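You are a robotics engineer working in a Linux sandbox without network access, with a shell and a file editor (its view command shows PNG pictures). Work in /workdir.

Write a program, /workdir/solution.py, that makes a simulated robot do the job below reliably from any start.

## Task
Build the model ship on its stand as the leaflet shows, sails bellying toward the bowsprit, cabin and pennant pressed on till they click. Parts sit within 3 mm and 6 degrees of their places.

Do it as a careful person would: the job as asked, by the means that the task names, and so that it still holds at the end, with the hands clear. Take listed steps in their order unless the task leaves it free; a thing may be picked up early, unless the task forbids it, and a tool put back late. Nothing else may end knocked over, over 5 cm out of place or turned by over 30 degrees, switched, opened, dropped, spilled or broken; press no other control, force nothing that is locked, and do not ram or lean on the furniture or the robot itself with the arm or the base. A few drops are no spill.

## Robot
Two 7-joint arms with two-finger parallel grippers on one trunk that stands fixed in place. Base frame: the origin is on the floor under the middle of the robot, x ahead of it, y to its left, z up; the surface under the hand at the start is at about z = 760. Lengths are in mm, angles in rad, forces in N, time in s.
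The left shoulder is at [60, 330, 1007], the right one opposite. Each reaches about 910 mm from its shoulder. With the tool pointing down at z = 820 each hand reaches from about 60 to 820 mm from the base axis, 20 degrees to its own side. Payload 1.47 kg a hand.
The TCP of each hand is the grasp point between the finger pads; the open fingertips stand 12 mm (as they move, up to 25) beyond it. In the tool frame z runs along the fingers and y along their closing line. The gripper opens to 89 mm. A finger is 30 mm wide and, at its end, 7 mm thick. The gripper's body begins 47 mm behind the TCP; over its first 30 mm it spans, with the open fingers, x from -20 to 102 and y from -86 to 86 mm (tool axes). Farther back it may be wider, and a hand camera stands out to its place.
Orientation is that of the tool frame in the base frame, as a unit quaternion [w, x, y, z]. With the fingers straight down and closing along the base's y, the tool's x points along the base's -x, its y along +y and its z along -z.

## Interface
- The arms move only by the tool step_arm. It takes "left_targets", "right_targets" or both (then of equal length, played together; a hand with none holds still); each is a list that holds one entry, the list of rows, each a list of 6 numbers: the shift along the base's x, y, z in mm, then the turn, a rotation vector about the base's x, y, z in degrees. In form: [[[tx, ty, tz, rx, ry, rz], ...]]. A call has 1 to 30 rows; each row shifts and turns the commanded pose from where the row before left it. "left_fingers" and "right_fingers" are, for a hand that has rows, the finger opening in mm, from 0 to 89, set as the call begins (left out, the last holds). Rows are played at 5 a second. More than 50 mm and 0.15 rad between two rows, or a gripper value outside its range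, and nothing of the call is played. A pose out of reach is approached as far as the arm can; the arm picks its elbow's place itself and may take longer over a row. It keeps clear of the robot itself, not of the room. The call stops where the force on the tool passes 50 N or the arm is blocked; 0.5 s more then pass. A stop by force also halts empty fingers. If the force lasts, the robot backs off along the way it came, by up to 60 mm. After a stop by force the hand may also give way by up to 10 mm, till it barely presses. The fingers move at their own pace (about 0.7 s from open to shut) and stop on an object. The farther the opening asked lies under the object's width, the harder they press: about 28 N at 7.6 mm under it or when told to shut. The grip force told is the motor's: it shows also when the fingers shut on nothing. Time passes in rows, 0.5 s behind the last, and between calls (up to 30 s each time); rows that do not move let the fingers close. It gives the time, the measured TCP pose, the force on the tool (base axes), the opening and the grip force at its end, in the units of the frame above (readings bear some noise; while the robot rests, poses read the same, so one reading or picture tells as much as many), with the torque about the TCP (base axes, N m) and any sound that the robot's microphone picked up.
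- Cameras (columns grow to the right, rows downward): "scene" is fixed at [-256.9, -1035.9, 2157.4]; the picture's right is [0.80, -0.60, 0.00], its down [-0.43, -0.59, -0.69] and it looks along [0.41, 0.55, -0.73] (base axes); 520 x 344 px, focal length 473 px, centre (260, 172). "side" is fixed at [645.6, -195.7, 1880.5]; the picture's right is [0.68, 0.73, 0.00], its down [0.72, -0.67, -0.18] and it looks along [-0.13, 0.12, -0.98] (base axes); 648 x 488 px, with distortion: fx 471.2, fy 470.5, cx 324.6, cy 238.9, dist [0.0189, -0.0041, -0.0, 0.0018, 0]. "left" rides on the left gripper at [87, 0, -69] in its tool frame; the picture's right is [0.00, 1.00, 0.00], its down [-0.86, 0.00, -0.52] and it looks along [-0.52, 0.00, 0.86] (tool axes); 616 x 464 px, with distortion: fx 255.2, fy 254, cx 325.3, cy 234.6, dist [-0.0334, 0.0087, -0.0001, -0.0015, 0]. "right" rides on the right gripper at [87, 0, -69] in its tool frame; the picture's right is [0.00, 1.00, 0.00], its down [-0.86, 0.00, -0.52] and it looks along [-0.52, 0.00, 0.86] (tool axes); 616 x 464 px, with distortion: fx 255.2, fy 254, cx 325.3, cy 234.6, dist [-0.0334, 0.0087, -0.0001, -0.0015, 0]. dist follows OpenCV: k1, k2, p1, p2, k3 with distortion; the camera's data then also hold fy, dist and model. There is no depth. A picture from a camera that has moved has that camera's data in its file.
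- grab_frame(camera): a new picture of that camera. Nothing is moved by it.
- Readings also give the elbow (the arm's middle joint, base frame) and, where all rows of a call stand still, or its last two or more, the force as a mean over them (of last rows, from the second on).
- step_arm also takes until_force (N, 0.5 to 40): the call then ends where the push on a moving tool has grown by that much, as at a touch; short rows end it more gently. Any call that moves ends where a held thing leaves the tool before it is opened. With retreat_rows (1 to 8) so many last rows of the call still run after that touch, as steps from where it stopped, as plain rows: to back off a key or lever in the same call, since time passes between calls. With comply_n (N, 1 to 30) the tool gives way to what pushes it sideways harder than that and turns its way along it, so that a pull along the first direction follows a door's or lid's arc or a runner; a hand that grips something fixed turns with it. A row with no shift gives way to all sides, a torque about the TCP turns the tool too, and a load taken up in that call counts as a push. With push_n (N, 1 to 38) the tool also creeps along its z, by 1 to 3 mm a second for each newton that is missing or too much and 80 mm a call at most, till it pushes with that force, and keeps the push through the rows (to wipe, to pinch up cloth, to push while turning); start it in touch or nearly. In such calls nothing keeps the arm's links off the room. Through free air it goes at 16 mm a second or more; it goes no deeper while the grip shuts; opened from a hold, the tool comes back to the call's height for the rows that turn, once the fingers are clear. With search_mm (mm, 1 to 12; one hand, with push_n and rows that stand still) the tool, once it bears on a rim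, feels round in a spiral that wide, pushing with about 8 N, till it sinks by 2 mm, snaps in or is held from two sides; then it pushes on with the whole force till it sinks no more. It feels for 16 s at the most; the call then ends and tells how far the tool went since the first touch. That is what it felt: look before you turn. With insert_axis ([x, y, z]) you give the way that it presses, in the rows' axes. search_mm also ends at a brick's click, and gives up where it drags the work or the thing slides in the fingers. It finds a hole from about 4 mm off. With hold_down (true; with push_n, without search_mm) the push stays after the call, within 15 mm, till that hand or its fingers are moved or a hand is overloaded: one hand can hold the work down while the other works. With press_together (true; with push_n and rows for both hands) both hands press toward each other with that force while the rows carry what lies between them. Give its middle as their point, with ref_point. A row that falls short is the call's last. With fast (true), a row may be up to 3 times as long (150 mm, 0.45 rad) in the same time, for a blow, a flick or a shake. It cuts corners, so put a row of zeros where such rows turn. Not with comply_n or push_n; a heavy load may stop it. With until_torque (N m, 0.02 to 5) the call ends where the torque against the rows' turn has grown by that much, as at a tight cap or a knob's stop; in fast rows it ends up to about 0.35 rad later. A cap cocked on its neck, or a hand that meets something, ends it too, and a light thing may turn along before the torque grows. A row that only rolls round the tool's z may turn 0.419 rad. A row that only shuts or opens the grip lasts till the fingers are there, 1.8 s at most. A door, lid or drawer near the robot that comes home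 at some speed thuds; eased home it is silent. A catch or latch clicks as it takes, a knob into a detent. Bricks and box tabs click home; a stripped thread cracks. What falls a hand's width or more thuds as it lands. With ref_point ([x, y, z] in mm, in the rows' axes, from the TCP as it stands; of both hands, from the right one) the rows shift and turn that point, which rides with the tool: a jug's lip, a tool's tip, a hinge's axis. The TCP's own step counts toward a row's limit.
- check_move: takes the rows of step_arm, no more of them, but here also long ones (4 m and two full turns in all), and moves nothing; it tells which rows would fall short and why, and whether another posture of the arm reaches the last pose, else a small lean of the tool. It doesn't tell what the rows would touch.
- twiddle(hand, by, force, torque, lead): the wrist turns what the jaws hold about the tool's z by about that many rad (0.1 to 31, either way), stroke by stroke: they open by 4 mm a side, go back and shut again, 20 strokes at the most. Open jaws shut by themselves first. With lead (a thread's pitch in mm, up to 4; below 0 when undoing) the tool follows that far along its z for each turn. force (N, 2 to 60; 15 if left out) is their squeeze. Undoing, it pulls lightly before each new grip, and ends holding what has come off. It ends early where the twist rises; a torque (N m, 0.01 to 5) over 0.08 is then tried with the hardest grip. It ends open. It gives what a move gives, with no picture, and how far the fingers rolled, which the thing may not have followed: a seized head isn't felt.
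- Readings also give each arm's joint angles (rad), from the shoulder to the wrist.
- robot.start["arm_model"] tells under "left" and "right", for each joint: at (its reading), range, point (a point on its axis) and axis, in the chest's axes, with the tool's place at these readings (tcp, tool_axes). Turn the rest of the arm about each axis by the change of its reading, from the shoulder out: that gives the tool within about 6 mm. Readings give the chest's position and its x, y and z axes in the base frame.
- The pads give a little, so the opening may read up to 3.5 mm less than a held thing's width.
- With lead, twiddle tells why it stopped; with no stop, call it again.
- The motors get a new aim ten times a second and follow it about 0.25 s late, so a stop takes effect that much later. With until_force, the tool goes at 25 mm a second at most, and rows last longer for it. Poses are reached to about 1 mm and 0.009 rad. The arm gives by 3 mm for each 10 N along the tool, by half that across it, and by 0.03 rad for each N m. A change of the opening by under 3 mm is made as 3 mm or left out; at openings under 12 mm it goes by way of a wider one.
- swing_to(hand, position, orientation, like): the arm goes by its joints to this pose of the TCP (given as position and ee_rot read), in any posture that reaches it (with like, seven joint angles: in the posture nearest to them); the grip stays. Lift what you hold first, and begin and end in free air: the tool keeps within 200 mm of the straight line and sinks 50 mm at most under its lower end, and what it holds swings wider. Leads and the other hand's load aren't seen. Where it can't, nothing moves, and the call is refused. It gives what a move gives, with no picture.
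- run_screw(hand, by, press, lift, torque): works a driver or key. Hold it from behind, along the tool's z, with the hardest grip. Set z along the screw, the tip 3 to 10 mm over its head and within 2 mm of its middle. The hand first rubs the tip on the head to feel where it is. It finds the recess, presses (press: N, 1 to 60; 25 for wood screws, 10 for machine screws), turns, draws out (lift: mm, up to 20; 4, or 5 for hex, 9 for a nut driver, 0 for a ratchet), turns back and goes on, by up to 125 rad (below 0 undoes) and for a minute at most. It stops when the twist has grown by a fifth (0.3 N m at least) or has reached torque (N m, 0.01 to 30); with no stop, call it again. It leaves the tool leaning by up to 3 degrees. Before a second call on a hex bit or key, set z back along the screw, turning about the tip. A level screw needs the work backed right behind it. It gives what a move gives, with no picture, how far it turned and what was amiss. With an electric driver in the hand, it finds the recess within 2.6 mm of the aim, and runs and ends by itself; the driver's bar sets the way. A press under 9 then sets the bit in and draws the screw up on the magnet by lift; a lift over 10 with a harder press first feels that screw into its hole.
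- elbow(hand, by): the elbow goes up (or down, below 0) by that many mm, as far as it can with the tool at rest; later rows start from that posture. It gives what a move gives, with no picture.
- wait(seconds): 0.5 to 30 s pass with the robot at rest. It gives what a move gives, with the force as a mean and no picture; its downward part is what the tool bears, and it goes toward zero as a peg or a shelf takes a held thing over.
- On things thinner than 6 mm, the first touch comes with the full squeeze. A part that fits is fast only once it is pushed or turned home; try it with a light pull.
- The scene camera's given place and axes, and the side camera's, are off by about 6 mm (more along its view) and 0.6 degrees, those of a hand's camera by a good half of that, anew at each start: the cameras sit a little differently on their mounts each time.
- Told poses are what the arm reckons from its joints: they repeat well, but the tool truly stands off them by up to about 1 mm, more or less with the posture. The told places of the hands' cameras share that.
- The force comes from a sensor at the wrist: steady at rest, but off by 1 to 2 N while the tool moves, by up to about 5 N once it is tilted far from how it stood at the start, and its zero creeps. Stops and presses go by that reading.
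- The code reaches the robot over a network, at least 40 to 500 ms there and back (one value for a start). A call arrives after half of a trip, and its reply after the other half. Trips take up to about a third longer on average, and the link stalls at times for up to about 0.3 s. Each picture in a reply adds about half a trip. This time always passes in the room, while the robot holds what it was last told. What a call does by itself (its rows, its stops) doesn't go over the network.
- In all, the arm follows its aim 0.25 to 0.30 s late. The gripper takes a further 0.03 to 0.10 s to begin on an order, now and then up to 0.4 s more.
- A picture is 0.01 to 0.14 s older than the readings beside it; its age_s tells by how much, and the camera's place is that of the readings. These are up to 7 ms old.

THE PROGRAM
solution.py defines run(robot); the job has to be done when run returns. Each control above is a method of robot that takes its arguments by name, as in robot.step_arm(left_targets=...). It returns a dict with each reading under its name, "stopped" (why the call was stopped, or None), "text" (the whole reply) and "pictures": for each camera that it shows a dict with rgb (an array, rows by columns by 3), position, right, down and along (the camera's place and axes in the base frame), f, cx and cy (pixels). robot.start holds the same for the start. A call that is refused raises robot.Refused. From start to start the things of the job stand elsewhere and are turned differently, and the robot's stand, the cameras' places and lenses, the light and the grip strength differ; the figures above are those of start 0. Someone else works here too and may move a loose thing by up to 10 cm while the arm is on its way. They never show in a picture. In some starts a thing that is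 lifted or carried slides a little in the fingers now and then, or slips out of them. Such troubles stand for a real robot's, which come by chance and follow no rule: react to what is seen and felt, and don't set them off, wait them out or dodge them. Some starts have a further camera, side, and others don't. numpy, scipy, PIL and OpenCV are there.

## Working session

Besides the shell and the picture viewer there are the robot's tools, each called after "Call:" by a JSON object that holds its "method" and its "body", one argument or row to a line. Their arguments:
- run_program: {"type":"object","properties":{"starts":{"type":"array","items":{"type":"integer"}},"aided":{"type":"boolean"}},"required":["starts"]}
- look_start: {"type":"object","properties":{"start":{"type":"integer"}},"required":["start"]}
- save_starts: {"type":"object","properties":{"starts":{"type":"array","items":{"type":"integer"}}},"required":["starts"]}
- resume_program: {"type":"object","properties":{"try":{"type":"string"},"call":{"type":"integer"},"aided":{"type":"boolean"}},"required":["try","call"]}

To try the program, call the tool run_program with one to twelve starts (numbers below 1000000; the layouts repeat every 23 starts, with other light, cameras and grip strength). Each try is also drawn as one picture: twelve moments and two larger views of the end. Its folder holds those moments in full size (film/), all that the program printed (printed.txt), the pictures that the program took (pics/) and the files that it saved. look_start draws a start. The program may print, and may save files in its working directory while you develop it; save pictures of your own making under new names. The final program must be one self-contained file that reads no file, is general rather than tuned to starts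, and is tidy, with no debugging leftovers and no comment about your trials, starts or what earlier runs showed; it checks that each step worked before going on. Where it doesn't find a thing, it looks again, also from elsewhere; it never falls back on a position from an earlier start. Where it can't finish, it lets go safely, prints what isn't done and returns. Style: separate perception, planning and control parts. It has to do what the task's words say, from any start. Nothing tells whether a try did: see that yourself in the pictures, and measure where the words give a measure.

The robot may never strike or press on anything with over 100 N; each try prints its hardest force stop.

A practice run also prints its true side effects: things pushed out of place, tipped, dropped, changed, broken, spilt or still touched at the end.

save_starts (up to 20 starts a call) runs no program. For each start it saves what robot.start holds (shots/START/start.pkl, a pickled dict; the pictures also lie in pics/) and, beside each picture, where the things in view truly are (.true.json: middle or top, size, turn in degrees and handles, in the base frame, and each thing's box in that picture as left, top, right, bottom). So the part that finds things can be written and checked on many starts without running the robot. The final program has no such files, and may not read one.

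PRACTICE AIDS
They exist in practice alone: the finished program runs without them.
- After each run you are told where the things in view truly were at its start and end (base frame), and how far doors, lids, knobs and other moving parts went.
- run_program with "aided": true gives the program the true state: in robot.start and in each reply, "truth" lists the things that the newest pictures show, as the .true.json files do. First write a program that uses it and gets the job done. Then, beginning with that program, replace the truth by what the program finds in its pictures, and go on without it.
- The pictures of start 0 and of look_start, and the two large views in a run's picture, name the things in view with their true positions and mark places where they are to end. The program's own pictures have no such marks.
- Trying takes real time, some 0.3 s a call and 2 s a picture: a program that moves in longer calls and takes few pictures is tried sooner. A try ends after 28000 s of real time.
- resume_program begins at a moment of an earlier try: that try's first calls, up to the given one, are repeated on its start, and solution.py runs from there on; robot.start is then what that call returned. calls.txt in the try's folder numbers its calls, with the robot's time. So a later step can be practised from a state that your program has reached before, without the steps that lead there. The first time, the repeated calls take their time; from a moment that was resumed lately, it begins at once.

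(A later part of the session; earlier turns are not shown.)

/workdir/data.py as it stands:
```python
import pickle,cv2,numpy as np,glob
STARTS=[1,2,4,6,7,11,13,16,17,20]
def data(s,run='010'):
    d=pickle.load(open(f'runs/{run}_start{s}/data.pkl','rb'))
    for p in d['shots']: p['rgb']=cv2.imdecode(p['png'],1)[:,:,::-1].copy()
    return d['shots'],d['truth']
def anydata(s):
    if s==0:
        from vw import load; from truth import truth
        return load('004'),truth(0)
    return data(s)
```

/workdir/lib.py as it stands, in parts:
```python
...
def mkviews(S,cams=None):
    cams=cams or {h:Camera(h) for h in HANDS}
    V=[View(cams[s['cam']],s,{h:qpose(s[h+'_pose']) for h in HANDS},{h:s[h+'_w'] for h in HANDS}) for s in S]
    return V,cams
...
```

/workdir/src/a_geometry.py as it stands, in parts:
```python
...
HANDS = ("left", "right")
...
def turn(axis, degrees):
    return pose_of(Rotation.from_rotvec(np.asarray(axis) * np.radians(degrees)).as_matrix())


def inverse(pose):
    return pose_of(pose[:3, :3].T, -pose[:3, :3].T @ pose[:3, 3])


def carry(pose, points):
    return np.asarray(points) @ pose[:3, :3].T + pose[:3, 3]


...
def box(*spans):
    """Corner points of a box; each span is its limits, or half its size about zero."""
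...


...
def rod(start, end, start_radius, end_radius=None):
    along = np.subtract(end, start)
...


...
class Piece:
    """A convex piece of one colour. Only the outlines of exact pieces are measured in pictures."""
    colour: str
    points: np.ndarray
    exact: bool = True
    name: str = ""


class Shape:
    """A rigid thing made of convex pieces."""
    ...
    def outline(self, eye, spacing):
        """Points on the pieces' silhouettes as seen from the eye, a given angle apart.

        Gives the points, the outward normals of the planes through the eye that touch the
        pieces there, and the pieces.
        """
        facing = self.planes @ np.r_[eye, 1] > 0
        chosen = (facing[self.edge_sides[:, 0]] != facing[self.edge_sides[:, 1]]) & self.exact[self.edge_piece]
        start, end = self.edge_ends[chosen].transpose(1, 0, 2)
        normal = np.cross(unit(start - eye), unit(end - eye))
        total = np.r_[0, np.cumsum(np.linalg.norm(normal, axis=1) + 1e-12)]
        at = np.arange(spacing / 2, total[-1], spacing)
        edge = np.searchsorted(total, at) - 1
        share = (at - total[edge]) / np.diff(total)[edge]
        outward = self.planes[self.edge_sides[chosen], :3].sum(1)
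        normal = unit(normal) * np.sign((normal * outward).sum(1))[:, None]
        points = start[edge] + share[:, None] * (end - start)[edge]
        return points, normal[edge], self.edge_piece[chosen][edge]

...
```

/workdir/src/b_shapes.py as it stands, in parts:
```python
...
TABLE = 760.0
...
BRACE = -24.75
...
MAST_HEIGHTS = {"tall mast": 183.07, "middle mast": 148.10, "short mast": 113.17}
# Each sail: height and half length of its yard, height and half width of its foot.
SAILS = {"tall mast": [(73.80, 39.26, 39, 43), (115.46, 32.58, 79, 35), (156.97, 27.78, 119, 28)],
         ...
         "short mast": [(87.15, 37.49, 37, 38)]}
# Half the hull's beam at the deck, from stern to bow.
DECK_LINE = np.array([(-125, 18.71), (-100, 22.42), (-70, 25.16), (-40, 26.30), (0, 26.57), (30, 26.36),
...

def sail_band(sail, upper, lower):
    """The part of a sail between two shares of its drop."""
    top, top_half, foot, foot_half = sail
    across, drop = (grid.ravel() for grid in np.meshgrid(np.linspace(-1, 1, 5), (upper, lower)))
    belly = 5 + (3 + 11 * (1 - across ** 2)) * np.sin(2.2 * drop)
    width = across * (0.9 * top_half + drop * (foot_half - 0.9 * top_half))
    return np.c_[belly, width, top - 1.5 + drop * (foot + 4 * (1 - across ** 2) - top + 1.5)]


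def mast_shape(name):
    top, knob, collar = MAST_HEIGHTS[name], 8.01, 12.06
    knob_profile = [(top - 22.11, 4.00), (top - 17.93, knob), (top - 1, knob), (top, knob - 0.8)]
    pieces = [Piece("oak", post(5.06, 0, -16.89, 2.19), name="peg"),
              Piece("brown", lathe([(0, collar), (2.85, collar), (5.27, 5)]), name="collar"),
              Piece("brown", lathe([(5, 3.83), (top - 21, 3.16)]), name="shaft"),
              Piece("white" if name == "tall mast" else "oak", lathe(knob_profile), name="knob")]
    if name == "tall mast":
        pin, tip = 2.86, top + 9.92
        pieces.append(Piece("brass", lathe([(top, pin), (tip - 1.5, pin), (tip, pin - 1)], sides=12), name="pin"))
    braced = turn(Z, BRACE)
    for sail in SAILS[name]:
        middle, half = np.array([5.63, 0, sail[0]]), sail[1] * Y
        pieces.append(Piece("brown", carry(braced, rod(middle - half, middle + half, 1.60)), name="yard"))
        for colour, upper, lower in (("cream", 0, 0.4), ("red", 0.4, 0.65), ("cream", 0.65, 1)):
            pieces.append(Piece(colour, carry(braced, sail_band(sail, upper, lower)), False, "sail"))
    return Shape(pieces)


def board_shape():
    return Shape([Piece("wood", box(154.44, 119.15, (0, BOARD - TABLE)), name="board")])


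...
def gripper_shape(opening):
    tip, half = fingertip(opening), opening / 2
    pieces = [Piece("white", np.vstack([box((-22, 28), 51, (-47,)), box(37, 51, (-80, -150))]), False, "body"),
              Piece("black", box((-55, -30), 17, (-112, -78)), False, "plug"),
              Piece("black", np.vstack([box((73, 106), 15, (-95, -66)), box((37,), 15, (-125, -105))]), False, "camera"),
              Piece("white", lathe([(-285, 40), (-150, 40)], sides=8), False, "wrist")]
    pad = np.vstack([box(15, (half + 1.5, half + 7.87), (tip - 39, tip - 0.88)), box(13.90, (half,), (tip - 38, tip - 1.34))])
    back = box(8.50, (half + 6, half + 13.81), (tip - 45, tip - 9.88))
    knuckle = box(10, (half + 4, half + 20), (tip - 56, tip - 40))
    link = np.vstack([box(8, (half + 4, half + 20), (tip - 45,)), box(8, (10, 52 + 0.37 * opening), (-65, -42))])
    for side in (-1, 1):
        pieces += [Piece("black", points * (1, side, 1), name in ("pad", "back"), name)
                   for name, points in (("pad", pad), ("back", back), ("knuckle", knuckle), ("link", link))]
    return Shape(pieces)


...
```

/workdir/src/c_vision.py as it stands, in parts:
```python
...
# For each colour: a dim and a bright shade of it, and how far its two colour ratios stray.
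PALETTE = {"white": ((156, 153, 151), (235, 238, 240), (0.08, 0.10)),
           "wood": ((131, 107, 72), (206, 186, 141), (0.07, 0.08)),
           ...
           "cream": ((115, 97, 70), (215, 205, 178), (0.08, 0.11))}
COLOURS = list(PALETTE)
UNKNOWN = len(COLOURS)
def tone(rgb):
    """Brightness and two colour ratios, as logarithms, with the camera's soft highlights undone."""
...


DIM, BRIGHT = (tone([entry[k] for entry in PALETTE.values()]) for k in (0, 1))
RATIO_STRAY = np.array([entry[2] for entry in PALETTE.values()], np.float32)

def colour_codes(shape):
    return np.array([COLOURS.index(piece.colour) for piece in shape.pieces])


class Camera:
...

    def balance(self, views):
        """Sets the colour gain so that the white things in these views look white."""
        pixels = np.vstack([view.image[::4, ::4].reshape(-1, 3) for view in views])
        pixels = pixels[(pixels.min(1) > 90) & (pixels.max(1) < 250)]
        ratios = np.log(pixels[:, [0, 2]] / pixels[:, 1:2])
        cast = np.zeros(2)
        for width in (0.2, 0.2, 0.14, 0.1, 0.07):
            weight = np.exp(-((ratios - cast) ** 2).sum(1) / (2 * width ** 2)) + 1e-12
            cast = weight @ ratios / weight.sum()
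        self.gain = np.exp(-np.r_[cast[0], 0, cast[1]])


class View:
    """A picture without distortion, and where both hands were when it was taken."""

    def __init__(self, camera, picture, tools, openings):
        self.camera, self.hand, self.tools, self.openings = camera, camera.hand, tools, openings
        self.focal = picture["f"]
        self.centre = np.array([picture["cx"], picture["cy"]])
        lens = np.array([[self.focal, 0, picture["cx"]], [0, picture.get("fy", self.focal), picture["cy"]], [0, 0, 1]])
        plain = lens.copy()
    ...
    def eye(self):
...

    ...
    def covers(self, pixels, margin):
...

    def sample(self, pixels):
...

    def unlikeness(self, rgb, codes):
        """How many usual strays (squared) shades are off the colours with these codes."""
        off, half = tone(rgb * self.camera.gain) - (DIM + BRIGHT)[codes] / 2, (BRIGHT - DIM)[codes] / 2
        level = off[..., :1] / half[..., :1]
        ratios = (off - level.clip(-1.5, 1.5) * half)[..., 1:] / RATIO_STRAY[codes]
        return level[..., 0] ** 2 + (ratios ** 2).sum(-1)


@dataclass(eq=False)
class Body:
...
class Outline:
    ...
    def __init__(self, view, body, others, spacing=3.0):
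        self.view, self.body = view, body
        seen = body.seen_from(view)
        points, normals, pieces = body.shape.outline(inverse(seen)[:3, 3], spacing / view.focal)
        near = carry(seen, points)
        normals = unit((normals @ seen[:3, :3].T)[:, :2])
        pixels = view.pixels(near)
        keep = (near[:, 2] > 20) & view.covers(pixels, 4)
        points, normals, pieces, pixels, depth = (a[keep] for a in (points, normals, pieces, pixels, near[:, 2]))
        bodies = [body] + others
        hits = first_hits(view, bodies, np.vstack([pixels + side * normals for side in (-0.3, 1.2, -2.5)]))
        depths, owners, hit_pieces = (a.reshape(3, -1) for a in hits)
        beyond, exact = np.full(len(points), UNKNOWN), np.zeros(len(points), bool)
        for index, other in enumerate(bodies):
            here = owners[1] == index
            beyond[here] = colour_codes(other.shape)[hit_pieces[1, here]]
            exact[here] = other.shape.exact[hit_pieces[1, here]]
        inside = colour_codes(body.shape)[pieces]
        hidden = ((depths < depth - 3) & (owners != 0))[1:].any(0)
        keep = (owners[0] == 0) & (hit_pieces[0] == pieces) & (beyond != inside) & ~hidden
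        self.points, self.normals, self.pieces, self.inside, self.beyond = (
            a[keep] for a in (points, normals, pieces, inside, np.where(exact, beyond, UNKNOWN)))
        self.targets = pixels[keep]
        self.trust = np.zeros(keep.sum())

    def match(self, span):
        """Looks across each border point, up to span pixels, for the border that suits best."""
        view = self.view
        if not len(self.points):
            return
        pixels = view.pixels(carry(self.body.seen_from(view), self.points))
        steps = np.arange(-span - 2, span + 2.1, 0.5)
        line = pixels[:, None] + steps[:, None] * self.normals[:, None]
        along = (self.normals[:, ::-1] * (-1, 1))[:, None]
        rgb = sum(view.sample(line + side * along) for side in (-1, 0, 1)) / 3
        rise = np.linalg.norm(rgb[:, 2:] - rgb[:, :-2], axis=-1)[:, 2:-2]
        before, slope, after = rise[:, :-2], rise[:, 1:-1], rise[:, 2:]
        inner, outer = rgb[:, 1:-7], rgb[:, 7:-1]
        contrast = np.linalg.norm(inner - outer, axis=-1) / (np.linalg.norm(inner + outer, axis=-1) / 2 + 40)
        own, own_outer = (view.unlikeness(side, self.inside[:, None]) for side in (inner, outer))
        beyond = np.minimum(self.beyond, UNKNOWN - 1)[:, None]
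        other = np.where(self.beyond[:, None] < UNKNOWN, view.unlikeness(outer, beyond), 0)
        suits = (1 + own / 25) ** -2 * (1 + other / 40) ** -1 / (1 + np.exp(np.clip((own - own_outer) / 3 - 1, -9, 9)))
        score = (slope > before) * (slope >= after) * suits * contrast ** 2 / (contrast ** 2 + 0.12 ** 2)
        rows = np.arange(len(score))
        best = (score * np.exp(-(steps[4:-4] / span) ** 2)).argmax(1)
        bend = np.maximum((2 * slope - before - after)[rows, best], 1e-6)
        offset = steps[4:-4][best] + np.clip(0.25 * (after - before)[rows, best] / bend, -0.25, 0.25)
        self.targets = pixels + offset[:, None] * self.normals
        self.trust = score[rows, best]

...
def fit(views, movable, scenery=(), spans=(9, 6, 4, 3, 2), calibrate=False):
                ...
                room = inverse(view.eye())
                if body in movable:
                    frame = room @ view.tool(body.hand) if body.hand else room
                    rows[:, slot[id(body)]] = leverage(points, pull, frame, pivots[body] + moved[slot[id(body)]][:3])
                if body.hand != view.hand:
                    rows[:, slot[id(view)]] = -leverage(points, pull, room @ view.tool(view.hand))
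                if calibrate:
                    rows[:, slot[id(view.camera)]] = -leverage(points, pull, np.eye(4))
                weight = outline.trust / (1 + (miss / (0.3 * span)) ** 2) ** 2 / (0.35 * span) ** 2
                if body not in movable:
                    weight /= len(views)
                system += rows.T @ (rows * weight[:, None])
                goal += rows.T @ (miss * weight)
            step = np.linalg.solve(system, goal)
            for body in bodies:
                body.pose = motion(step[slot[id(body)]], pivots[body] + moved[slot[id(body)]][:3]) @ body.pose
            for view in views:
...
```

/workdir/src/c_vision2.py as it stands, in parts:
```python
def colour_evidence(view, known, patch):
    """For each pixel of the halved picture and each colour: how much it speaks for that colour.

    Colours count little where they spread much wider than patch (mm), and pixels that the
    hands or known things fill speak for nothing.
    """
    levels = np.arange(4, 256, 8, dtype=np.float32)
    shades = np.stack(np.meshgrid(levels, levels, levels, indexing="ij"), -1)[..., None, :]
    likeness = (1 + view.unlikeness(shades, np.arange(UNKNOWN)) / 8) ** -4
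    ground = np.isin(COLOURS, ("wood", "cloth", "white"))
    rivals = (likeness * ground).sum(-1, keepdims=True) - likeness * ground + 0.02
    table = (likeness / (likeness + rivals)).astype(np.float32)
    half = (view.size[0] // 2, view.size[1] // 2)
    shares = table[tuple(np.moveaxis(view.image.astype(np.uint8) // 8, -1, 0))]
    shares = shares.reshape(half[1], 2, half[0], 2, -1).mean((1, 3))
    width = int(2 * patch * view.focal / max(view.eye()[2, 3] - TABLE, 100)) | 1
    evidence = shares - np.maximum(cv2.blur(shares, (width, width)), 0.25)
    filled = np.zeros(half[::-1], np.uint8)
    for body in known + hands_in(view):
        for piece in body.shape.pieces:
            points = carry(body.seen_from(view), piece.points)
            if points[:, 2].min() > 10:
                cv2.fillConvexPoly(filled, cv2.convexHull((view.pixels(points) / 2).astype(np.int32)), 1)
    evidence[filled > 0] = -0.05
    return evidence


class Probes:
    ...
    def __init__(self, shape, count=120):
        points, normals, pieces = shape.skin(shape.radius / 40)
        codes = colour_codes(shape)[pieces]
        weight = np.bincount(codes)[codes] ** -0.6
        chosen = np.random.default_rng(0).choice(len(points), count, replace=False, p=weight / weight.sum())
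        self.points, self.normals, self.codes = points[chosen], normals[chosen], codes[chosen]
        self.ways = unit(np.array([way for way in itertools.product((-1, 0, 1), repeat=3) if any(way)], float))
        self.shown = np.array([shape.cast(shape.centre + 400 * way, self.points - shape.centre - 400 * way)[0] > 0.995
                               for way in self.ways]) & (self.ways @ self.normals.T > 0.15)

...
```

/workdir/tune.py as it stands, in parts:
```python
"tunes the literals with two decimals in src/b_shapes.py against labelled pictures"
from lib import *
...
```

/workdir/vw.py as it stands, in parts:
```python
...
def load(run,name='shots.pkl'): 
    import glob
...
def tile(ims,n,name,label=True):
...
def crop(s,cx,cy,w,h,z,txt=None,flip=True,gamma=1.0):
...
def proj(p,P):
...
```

View /workdir/v/a.png

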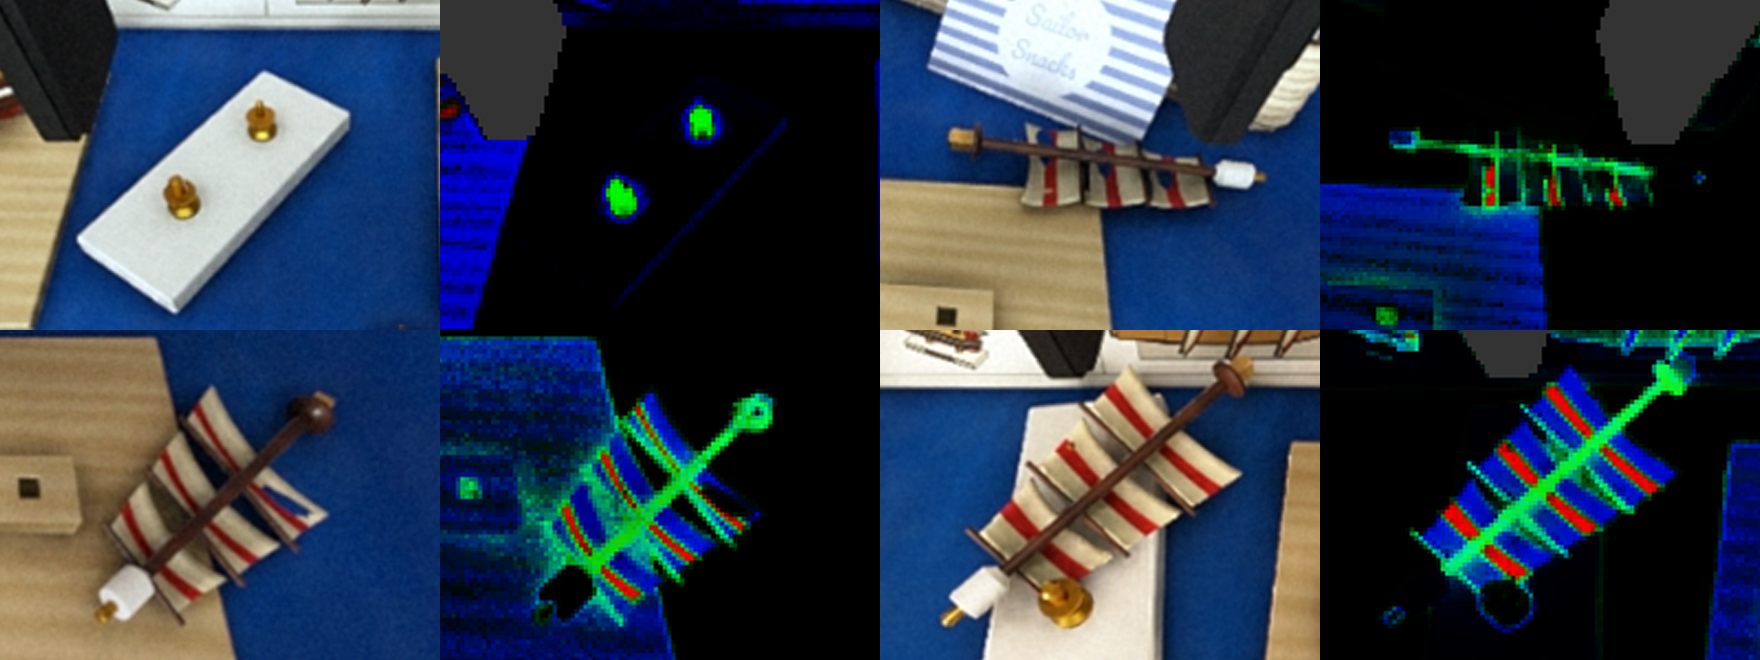

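```bash
cd /workdir && cat > t2.py <<'EOF'
from lib import *
from vw import load,crop,proj
S=load('009')
print([(i,s['tag'],s['cam'][0]) for i,s in enumerate(S) if i<10])
def cc(s,h,w=200,txt=''):
    p=s[h+'_pose'][0]+s[h+'_pose'][1][:,2]*20; u=proj(s,p)[0]; return crop(s,308,200,w,w*0.75,600/w,txt=txt,gamma=0.8)
tile([cc(S[i],'right',460,txt=i) for i in (3,4,5,6,7,8)],3,'v/a.png')
EOF
python3 t2.py
```

```text
[(0, 'tall_pre', 'r'), (1, 'tall_held', 'r'), (2, 'tall_up', 'r'), (3, 'tall_side', 'l'), (4, 'tall_s45', 'l'), (5, 'tall_front', 'l'), (6, 'tall_top', 'l'), (7, 'tall_foot', 'l'), (8, 'tall_knob', 'l'), (9, 'tall_peg', 'l')]
```

View /workdir/v/a.png

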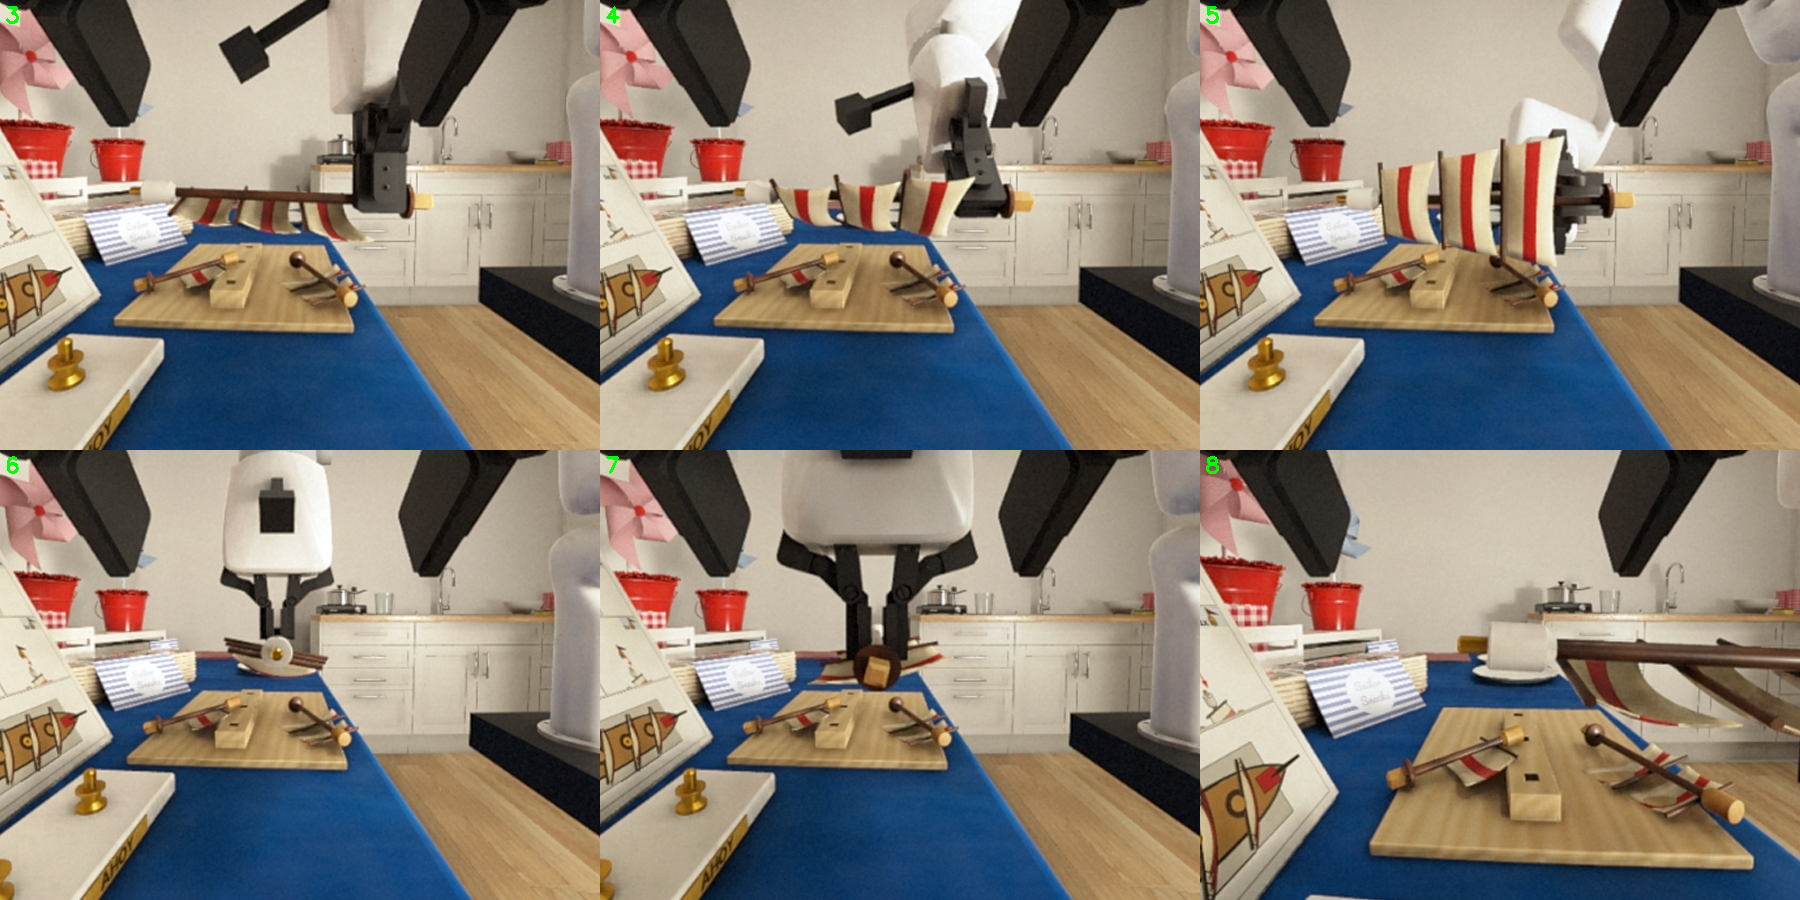

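```bash
cd /workdir && python3 - <<'EOF'
import re
s=open('src/a_geometry.py').read()
s=s.replace('''    """A convex piece of one colour. Only the outlines of exact pieces are measured in pictures."""
    colour: str
    points: np.ndarray
    exact: bool = True
    name: str = ""''','''    """A convex piece of one colour; exact tells from 0 to 1 how far its outline can be relied on."""
    name: str
    colour: str
    points: np.ndarray
    exact: float = 1.0''')
s=s.replace("& self.exact[self.edge_piece]","& (self.exact[self.edge_piece] > 0)")
open('src/a_geometry.py','w').write(s)
s=open('src/b_shapes.py').read()
s=re.sub(r'Piece\((.*), name=("?\w+"?)\)',r'Piece(\2, \1)',s)
s=re.sub(r'Piece\((.*), False, ("\w+")\)',r'Piece(\2, \1, 0)',s)
s=s.replace('Piece("black", points * (1, side, 1), name in ("pad", "back"), name)','Piece(name, "black", points * (1, side, 1), float(name in ("pad", "back")))')
a=s.index('def sail_band'); b=s.index('def mast_shape')
s=s[:a]+'''def sail_pieces(top, half, foot):
    """A sail under its yard as flat patches: three across, and three down with the stripe between."""
    drops = (0, 0.40, 0.62, 1)
    pieces = []
    for band, column in itertools.product(range(3), range(3)):
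        across, drop = box(np.linspace(-1, 1, 4)[column:column + 2], drops[band:band + 2]).T
        belly = 6.00 + 14.00 * (1 - 0.50 * across ** 2) * np.sin(1.70 * drop)
        width = across * (half - 3.00 + 7.00 * drop)
        height = top - 1.50 + drop * (foot + 4.00 * (1 - across ** 2) - top)
        patch = np.c_[belly, width, height]
        pieces.append(Piece("sail", "red" if band == 1 else "cream", np.vstack([patch, patch + 0.3 * X]), 0.3))
    return pieces


'''+s[b:]
a=s.index('    braced = turn'); b=s.index('def board_shape')
s=s[:a]+'''    rigging = []
    for height, half, foot in SAILS[name]:
        yard = rod((5.63, -half, height), (5.63, half, height), 1.60)
        rigging += [Piece("yard", "brown", yard)] + sail_pieces(height, half, foot)
    for piece in rigging:
        piece.points = carry(turn(Z, BRACE), piece.points)
    return Shape(pieces + rigging)


'''.replace("yard = rod((5.63, -half, height), (5.63, half, height), 1.60)","yard = rod(-half * Y, half * Y, 1.60) + (5.63, 0, height)")+s[b:]
a=s.index('# Each sail'); b=s.index("# Half the hull")
s=s[:a]+'''# Each sail: the height and half length of its yard, and the height of its foot.
SAILS = {"tall mast": [(73.80, 39.26, 37.00), (115.46, 32.58, 78.00), (156.00, 27.00, 119.00)],
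         "middle mast": [(77.18, 38.85, 36.00), (122.10, 32.00, 82.00)],
         "short mast": [(87.15, 37.00, 36.00)]}
'''+s[b:]
open('src/b_shapes.py','w').write(s)
s=open('src/c_vision.py').read()
s=s.replace("exact[here] = other.shape.exact[hit_pieces[1, here]]","exact[here] = other.shape.exact[hit_pieces[1, here]] == 1")
s=s.replace("weight = outline.trust / (1","weight = outline.trust * body.shape.exact[outline.pieces] / (1")
a=s.index('    def balance(self'); b=s.index('class View')
s=s[:a]+'''    def balance(self, views):
        """Sets the colour gain so that cloth and boards get their usual colours."""
        spots = box(np.arange(430, 760, 12), np.arange(-600, 600, 12), (TABLE,))
        shades = []
        for view in views:
            pixels = view.pixels(carry(inverse(view.eye()), spots))
            shades.append(view.sample(pixels[None, view.covers(pixels, 20)])[0])
        shades = np.vstack(shades)[:, None]
        ground = [COLOURS.index(colour) for colour in ("cloth", "wood", "white")]
        for step in (0.1, 0.03, 0.01):
            gains = self.gain * np.exp(step * box(range(-3, 4), (0,), range(-3, 4)))
            likeness = [np.log(((1 + unlikeness(shades * gain, ground) / 8) ** -4).sum(1) + 0.01).sum() for gain in gains]
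            self.gain = gains[np.argmax(likeness)]


'''+s[b:]
a=s.index('    def unlikeness(self'); b=s.index('@dataclass(eq=False)')
s=s[:a].rstrip()+'\n\n\n'+s[b:]
s=s.replace('def colour_codes','''def unlikeness(rgb, codes):
    """How many usual strays (squared) shades are off the colours with these codes."""
    off, half = tone(rgb) - (DIM + BRIGHT)[codes] / 2, (BRIGHT - DIM)[codes] / 2
    level = off[..., :1] / half[..., :1]
    ratios = (off - level.clip(-1.5, 1.5) * half)[..., 1:] / RATIO_STRAY[codes]
    return level[..., 0] ** 2 + (ratios ** 2).sum(-1)


def colour_codes''')
s=s.replace("rgb = sum(view.sample(line + side * along) for side in (-1, 0, 1)) / 3","rgb = sum(view.sample(line + side * along) for side in (-1, 0, 1)) * view.camera.gain / 3").replace("view.unlikeness(","unlikeness(")
open('src/c_vision.py','w').write(s)
s=open('src/c_vision2.py').read()
s=s.replace("view.unlikeness(shades,","unlikeness(shades * view.camera.gain,").replace("weight = np.bincount(codes)[codes] ** -0.6","weight = np.bincount(codes)[codes] ** -0.6 * np.maximum(shape.exact[pieces], 0.3)")
open('src/c_vision2.py','w').write(s)
EOF
sed -i "s/,'(\"cream\", 0,'))/))/" tune.py; grep -n "Piece(" src/b_shapes.py | cut -c1-60 | head -30 | awk '{$1="";print}' | tr '\n' ';' | cut -c1-900; export OMP_NUM_THREADS=1 OPENBLAS_NUM_THREADS=1; cat > t7.py <<'EOF'
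from lib import *
from data import *
for s in (1,13,16,17,20):
    S,T=data(s); V,C=mkviews(S); o=[]
    for h in HANDS:
        vs=[v for v,x in zip(V,S) if v.hand==h and x['tag']=='survey']; C[h].balance(vs); o.append(C[h].gain[[0,2]].copy())
    for v in vs: C[h].gain=np.ones(3); C[h].balance([v]); o.append(C[h].gain[[0,2]].copy())
    print(s,*o)
EOF
python3 t7.py; for i in 1 2 3 4 5; do python3 tune.py; done;  sed -n '/^SAILS/,/short/p;/^def sail_p/,/return/p' src/b_shapes.py | grep -E "[0-9]\.[0-9]{2}"; python3 pal.py >/dev/null; python3 t5.py | sed -n '/-----/,$p'
```

```text
 pieces = [Piece("slab", "white", box(99.55, 41.95, (0; Piece("plate", "brass", box(40, (-42.9, -42; pieces.append(Piece(name, "brass", lathe(prof; pieces = [Piece("side", colour, np.vstack([hull_ring(; pieces.append(Piece("deck", "oak", np.vstack([deck -; pieces += [Piece("hole", "black", box(hole, hole, 0.0; pieces += [Piece("stud", "navy", post(6.03, 0, 8.26,; Piece("stud", "red", post(4.03, 0, 9.60, 1; pieces = [Piece("walls", "navy", box(21.67, wall, (0,; Piece("roof", "oak", box(23.58, 22.40, (eav; Piece("socket", "black", box(6, 6, 0.05), 0; return Shape(pieces + [Piece("window", "yellow", wind; return Shape([Piece("block", "red", box((-11, 16.46),; Piece("spar", "brown", rod((12, 0, 10.0; Piece("staff", "brown", rod((6.81, 0, 1; Piece("stay", "brown", rod(stay_end, he; Piece("jib", "cream", sheet([(58, 0, 31; return Shape([Piece("cap", "yellow", lathe([(0, cap),; Piece("staff", "
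1 [0.92 1.11] [0.92 1.13] [0.92 1.12] [0.92 1.13] [0.93 1.13] [0.91 1.13]
13 [0.94 1.11] [0.92 1.12] [0.93 1.11] [0.91 1.12] [0.9  1.11] [0.93 1.12]
16 [0.97 1.07] [1.17 0.95] [1.19 0.95] [1.16 0.96] [1.15 0.96] [1.2  0.95]
17 [0.99 1.01] [0.97 1.03] [0.95 1.03] [0.97 1.03] [0.99 1.02] [0.98 1.03]
20 [0.93 1.08] [1.02 1.01] [1.02 1.02] [1.02 1.01] [1.01 1.02] [1.03 1.01]
{'stand': 0.78, 'hull': 0.79, 'cabin': 0.69, 'bowsp': 0.68, 'penna': 0.62, 'board': 0.84, 'tall ': 0.62, 'middl': 0.7, 'short': 0.68, 'grip': 0.59} step 0.18 max 0.96
{'stand': 0.78, 'hull': 0.79, 'cabin': 0.7, 'bowsp': 0.69, 'penna': 0.62, 'board': 0.85, 'tall ': 0.69, 'middl': 0.77, 'short': 0.78, 'grip': 0.59} step 0.16 max 0.97
{'stand': 0.78, 'hull': 0.79, 'cabin': 0.7, 'bowsp': 0.69, 'penna': 0.62, 'board': 0.85, 'tall ': 0.71, 'middl': 0.79, 'short': 0.8, 'grip': 0.59} step 0.14 max 0.82
{'stand': 0.78, 'hull': 0.79, 'cabin': 0.7, 'bowsp': 0.69, 'penna': 0.62, 'board': 0.85, 'tall ': 0.72, 'middl': 0.8, 'short': 0.81, 'grip': 0.59} step 0.13 max 0.95
{'stand': 0.78, 'hull': 0.79, 'cabin': 0.7, 'bowsp': 0.7, 'penna': 0.62, 'board': 0.85, 'tall ': 0.74, 'middl': 0.8, 'short': 0.82, 'grip': 0.59} step 0.10 max 0.93
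SAILS = {"tall mast": [(73.76, 43.34, 37.84), (115.43, 35.66, 79.44), (157.00, 27.68, 121.11)],
         "middle mast": [(77.16, 40.63, 37.87), (122.11, 32.60, 82.89)],
         "short mast": [(87.15, 37.67, 37.93)]}
    drops = (0, 0.38, 0.62, 1)
        belly = 6.53 + 12.97 * (1 - 0.61 * across ** 2) * np.sin(2.42 * drop)
        width = across * (half - 4.20 + 6.49 * drop)
        height = top - 1.50 + drop * (foot + 3.93 * (1 - across ** 2) - top)
-----
"white": ((153, 151, 151), (235, 240, 242), (0.05, 0.07)),
"wood": ((128, 106, 71), (207, 187, 141), (0.04, 0.05)),
"cloth": ((9, 40, 91), (18, 73, 151), (0.14, 0.05)),
"oak": ((123, 83, 37), (193, 149, 76), (0.04, 0.08)),
"brown": ((46, 24, 15), (103, 69, 55), (0.12, 0.13)),
"red": ((134, 23, 17), (215, 54, 49), (0.21, 0.10)),
"navy": ((15, 13, 21), (40, 43, 79), (0.09, 0.19)),
"black": ((1, 0, 0), (27, 25, 24), (0.11, 0.07)),
"yellow": ((119, 77, 13), (223, 187, 52), (0.08, 0.24)),
"brass": ((93, 56, 5), (175, 133, 34), (0.07, 0.21)),
"cream": ((129, 112, 85), (226, 226, 206), (0.07, 0.09)),
```

```bash
cd /workdir && python3 - <<'EOF'
s=open('src/c_vision.py').read()
a=s.index('PALETTE = {'); b=s.index('COLOURS = ')
s=s[:a]+'''PALETTE = {"white": ((153, 151, 151), (235, 240, 242), (0.07, 0.09)),
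           "wood": ((128, 106, 71), (207, 187, 141), (0.05, 0.06)),
           "cloth": ((9, 40, 91), (18, 73, 151), (0.15, 0.07)),
           "oak": ((120, 80, 35), (200, 155, 80), (0.06, 0.10)),
           "brown": ((46, 24, 15), (103, 69, 55), (0.12, 0.13)),
           "red": ((130, 22, 16), (215, 54, 49), (0.21, 0.11)),
           "navy": ((15, 13, 21), (42, 46, 84), (0.10, 0.19)),
           "black": ((5, 2, 1), (38, 36, 35), (0.14, 0.10)),
           "yellow": ((119, 77, 13), (223, 187, 52), (0.09, 0.24)),
           "brass": ((93, 56, 5), (175, 133, 34), (0.08, 0.21)),
           "cream": ((120, 103, 78), (215, 208, 184), (0.07, 0.09))}
'''+s[b:]
open('src/c_vision.py','w').write(s)
EOF
export OMP_NUM_THREADS=1 OPENBLAS_NUM_THREADS=1; for i in 1 2 3; do python3 tune.py; done; time python3 t3.py
```

```text
{'stand': 0.76, 'hull': 0.76, 'cabin': 0.66, 'bowsp': 0.66, 'penna': 0.59, 'board': 0.75, 'tall ': 0.73, 'middl': 0.79, 'short': 0.8, 'grip': 0.6} step 0.05 max 0.36
{'stand': 0.77, 'hull': 0.76, 'cabin': 0.66, 'bowsp': 0.65, 'penna': 0.59, 'board': 0.75, 'tall ': 0.73, 'middl': 0.8, 'short': 0.8, 'grip': 0.6} step 0.04 max 0.15
{'stand': 0.77, 'hull': 0.76, 'cabin': 0.65, 'bowsp': 0.66, 'penna': 0.59, 'board': 0.75, 'tall ': 0.74, 'middl': 0.8, 'short': 0.81, 'grip': 0.61} step 0.03 max 0.15
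11 pennan true s0.08 q0.54: d1/15 s0.08 q0.51 | d5/23 s0.13 q0.49 | d12/153 s0.14 q0.34
13 tall m true s-0.02 q0.39: d275/54 s0.10 q0.45 | d170/54 s0.10 q0.19 | d146/64 s0.12 q0.19
20 pennan true s0.21 q0.55: d1/10 s0.25 q0.54 | d3/8 s0.22 q0.48 | d22/172 s0.23 q0.41
real	1m57.249s
user	3m2.846s
sys	0m12.764s
```

```bash
cd /workdir && python3 - <<'EOF'
import pickle,numpy as np
np.set_printoptions(precision=2,suppress=True,linewidth=170)
d=pickle.load(open('shots/0/start.pkl','rb')); m=d['arm_model']['left']
print(np.array(m['range']).T); print(np.array(m['at'])); print(np.array(m['point']).T); print(np.array(m['axis']).T, m['tcp'])
print(np.array(d['arm_model']['right']['axis'])[0])
from data import *
S,T=data(2); print(T['leaflet'],T['striped menu card'],T['long woven basket'],T['side plate'],T['boardB'],sep='\n')
EOF
grep -h "^swing" runs/009_start0/printed.txt | head -5 | cut -c1-220; grep -ih -m3 "REFUSED" runs/00*/printed.txt | cut -c1-300 | head -4
```

```text
[[-3.05 -2.02 -3.05 -0.05 -3.05 -1.66 -3.05]
 [ 3.05  2.06  3.05  3.16  3.05  3.11  3.05]]
[ 0.7  -0.23 -0.24  2.08 -0.05  1.28 -2.66]
[[ 60.   60.    8.8  54.9 367.7 367.7 434.9]
 [330.  330.  372.8 350.4 192.5 192.5 157.4]
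 [  0.    0.  285.3 296.9 274.  274.  176.9]]
[[ 0.    0.64  0.17  0.45 -0.85  0.46  0.  ]
 [ 0.    0.77 -0.15  0.89  0.44  0.89  0.  ]
 [-1.    0.   -0.97 -0.05  0.28 -0.    1.  ]] [434.6, 157.2, 27.1]
[0. 0. 1.]
{'name': 'leaflet', 'centre': [830.0, -120.0, 893.0], 'size': [420.0, 193.0, 265.0], 'yaw': -90.0, 'tilt': 0, 'foot_top_z': [760.0, 1025.0]}
{'name': 'striped menu card', 'centre': [777.0, -554.0, 799.0], 'size': [175.0, 100.0, 1.0], 'yaw': -121.0, 'tilt': 51, 'foot_top_z': [760.0, 838.0]}
{'name': 'long woven basket', 'centre': [852.0, 302.0, 797.0], 'size': [497.0, 110.0, 74.0], 'yaw': -55.0, 'tilt': 0, 'foot_top_z': [760.0, 834.0]}
{'name': 'side plate', 'centre': [530.0, 640.0, 770.0], 'size': [200.0, 197.0, 20.0], 'yaw': -90.0, 'tilt': 0, 'foot_top_z': [760.0, 780.0]}
{'name': 'ship parts board', 'centre': [557.0, -410.0, 774.0], 'size': [310.0, 240.0, 29.0], 'yaw': -89.0, 'tilt': 0, 'foot_top_z': [760.0, 789.0]}
swing right [ 610.5 -483.3  921.4] err [ 0.2 -0.4 -0.2] None want [ 0.19  0.4  -0.54  1.72  0.25  1.06  2.7 ] got [0.215, 0.412, -0.574, 1.714, 0.258, 1.059, 2.69] t 6.5
swing left [520.    3.8 955.3] err [0.4 0.5 0.2] None want [0.27 0.19 0.08 2.08 1.25 0.94 1.08] got [0.34, 0.188, 0.005, 2.082, 1.264, 0.96, 1.073] t 19.0
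swing right [ 450. -120.  918.] err [-0.1 -0.2  0.6] None want [ 0.4  -0.03  0.1   2.22  0.    0.95  0.49] got [0.518, -0.031, -0.024, 2.224, -0.002, 0.949, 0.501] t 22.3
swing left [520.    3.8 955.3] err [0.3 0.  0.4] None want [0.26 0.19 0.09 2.08 1.25 0.94 1.08] got [0.258, 0.188, 0.094, 2.084, 1.251, 0.944, 1.077] t 23.6
swing right [ 450.  -132.7  912.7] err [ 0.4 -0.2 -0.2] None want [ 0.14 -0.07  0.02  2.43  1.03  0.96 -0.55] got [0.194, -0.072, -0.038, 2.429, 1.028, 0.948, -0.546] t 25.6
REFUSED left [480.  60. 985.] it found no way there; nothing moved
REFUSED left [480.  60. 975.] it found no way there; nothing moved
REFUSED left [480.  60. 975.] it found no way there; nothing moved
REFUSED right [ 520. -138.  970.] it found no way there; nothing moved
```

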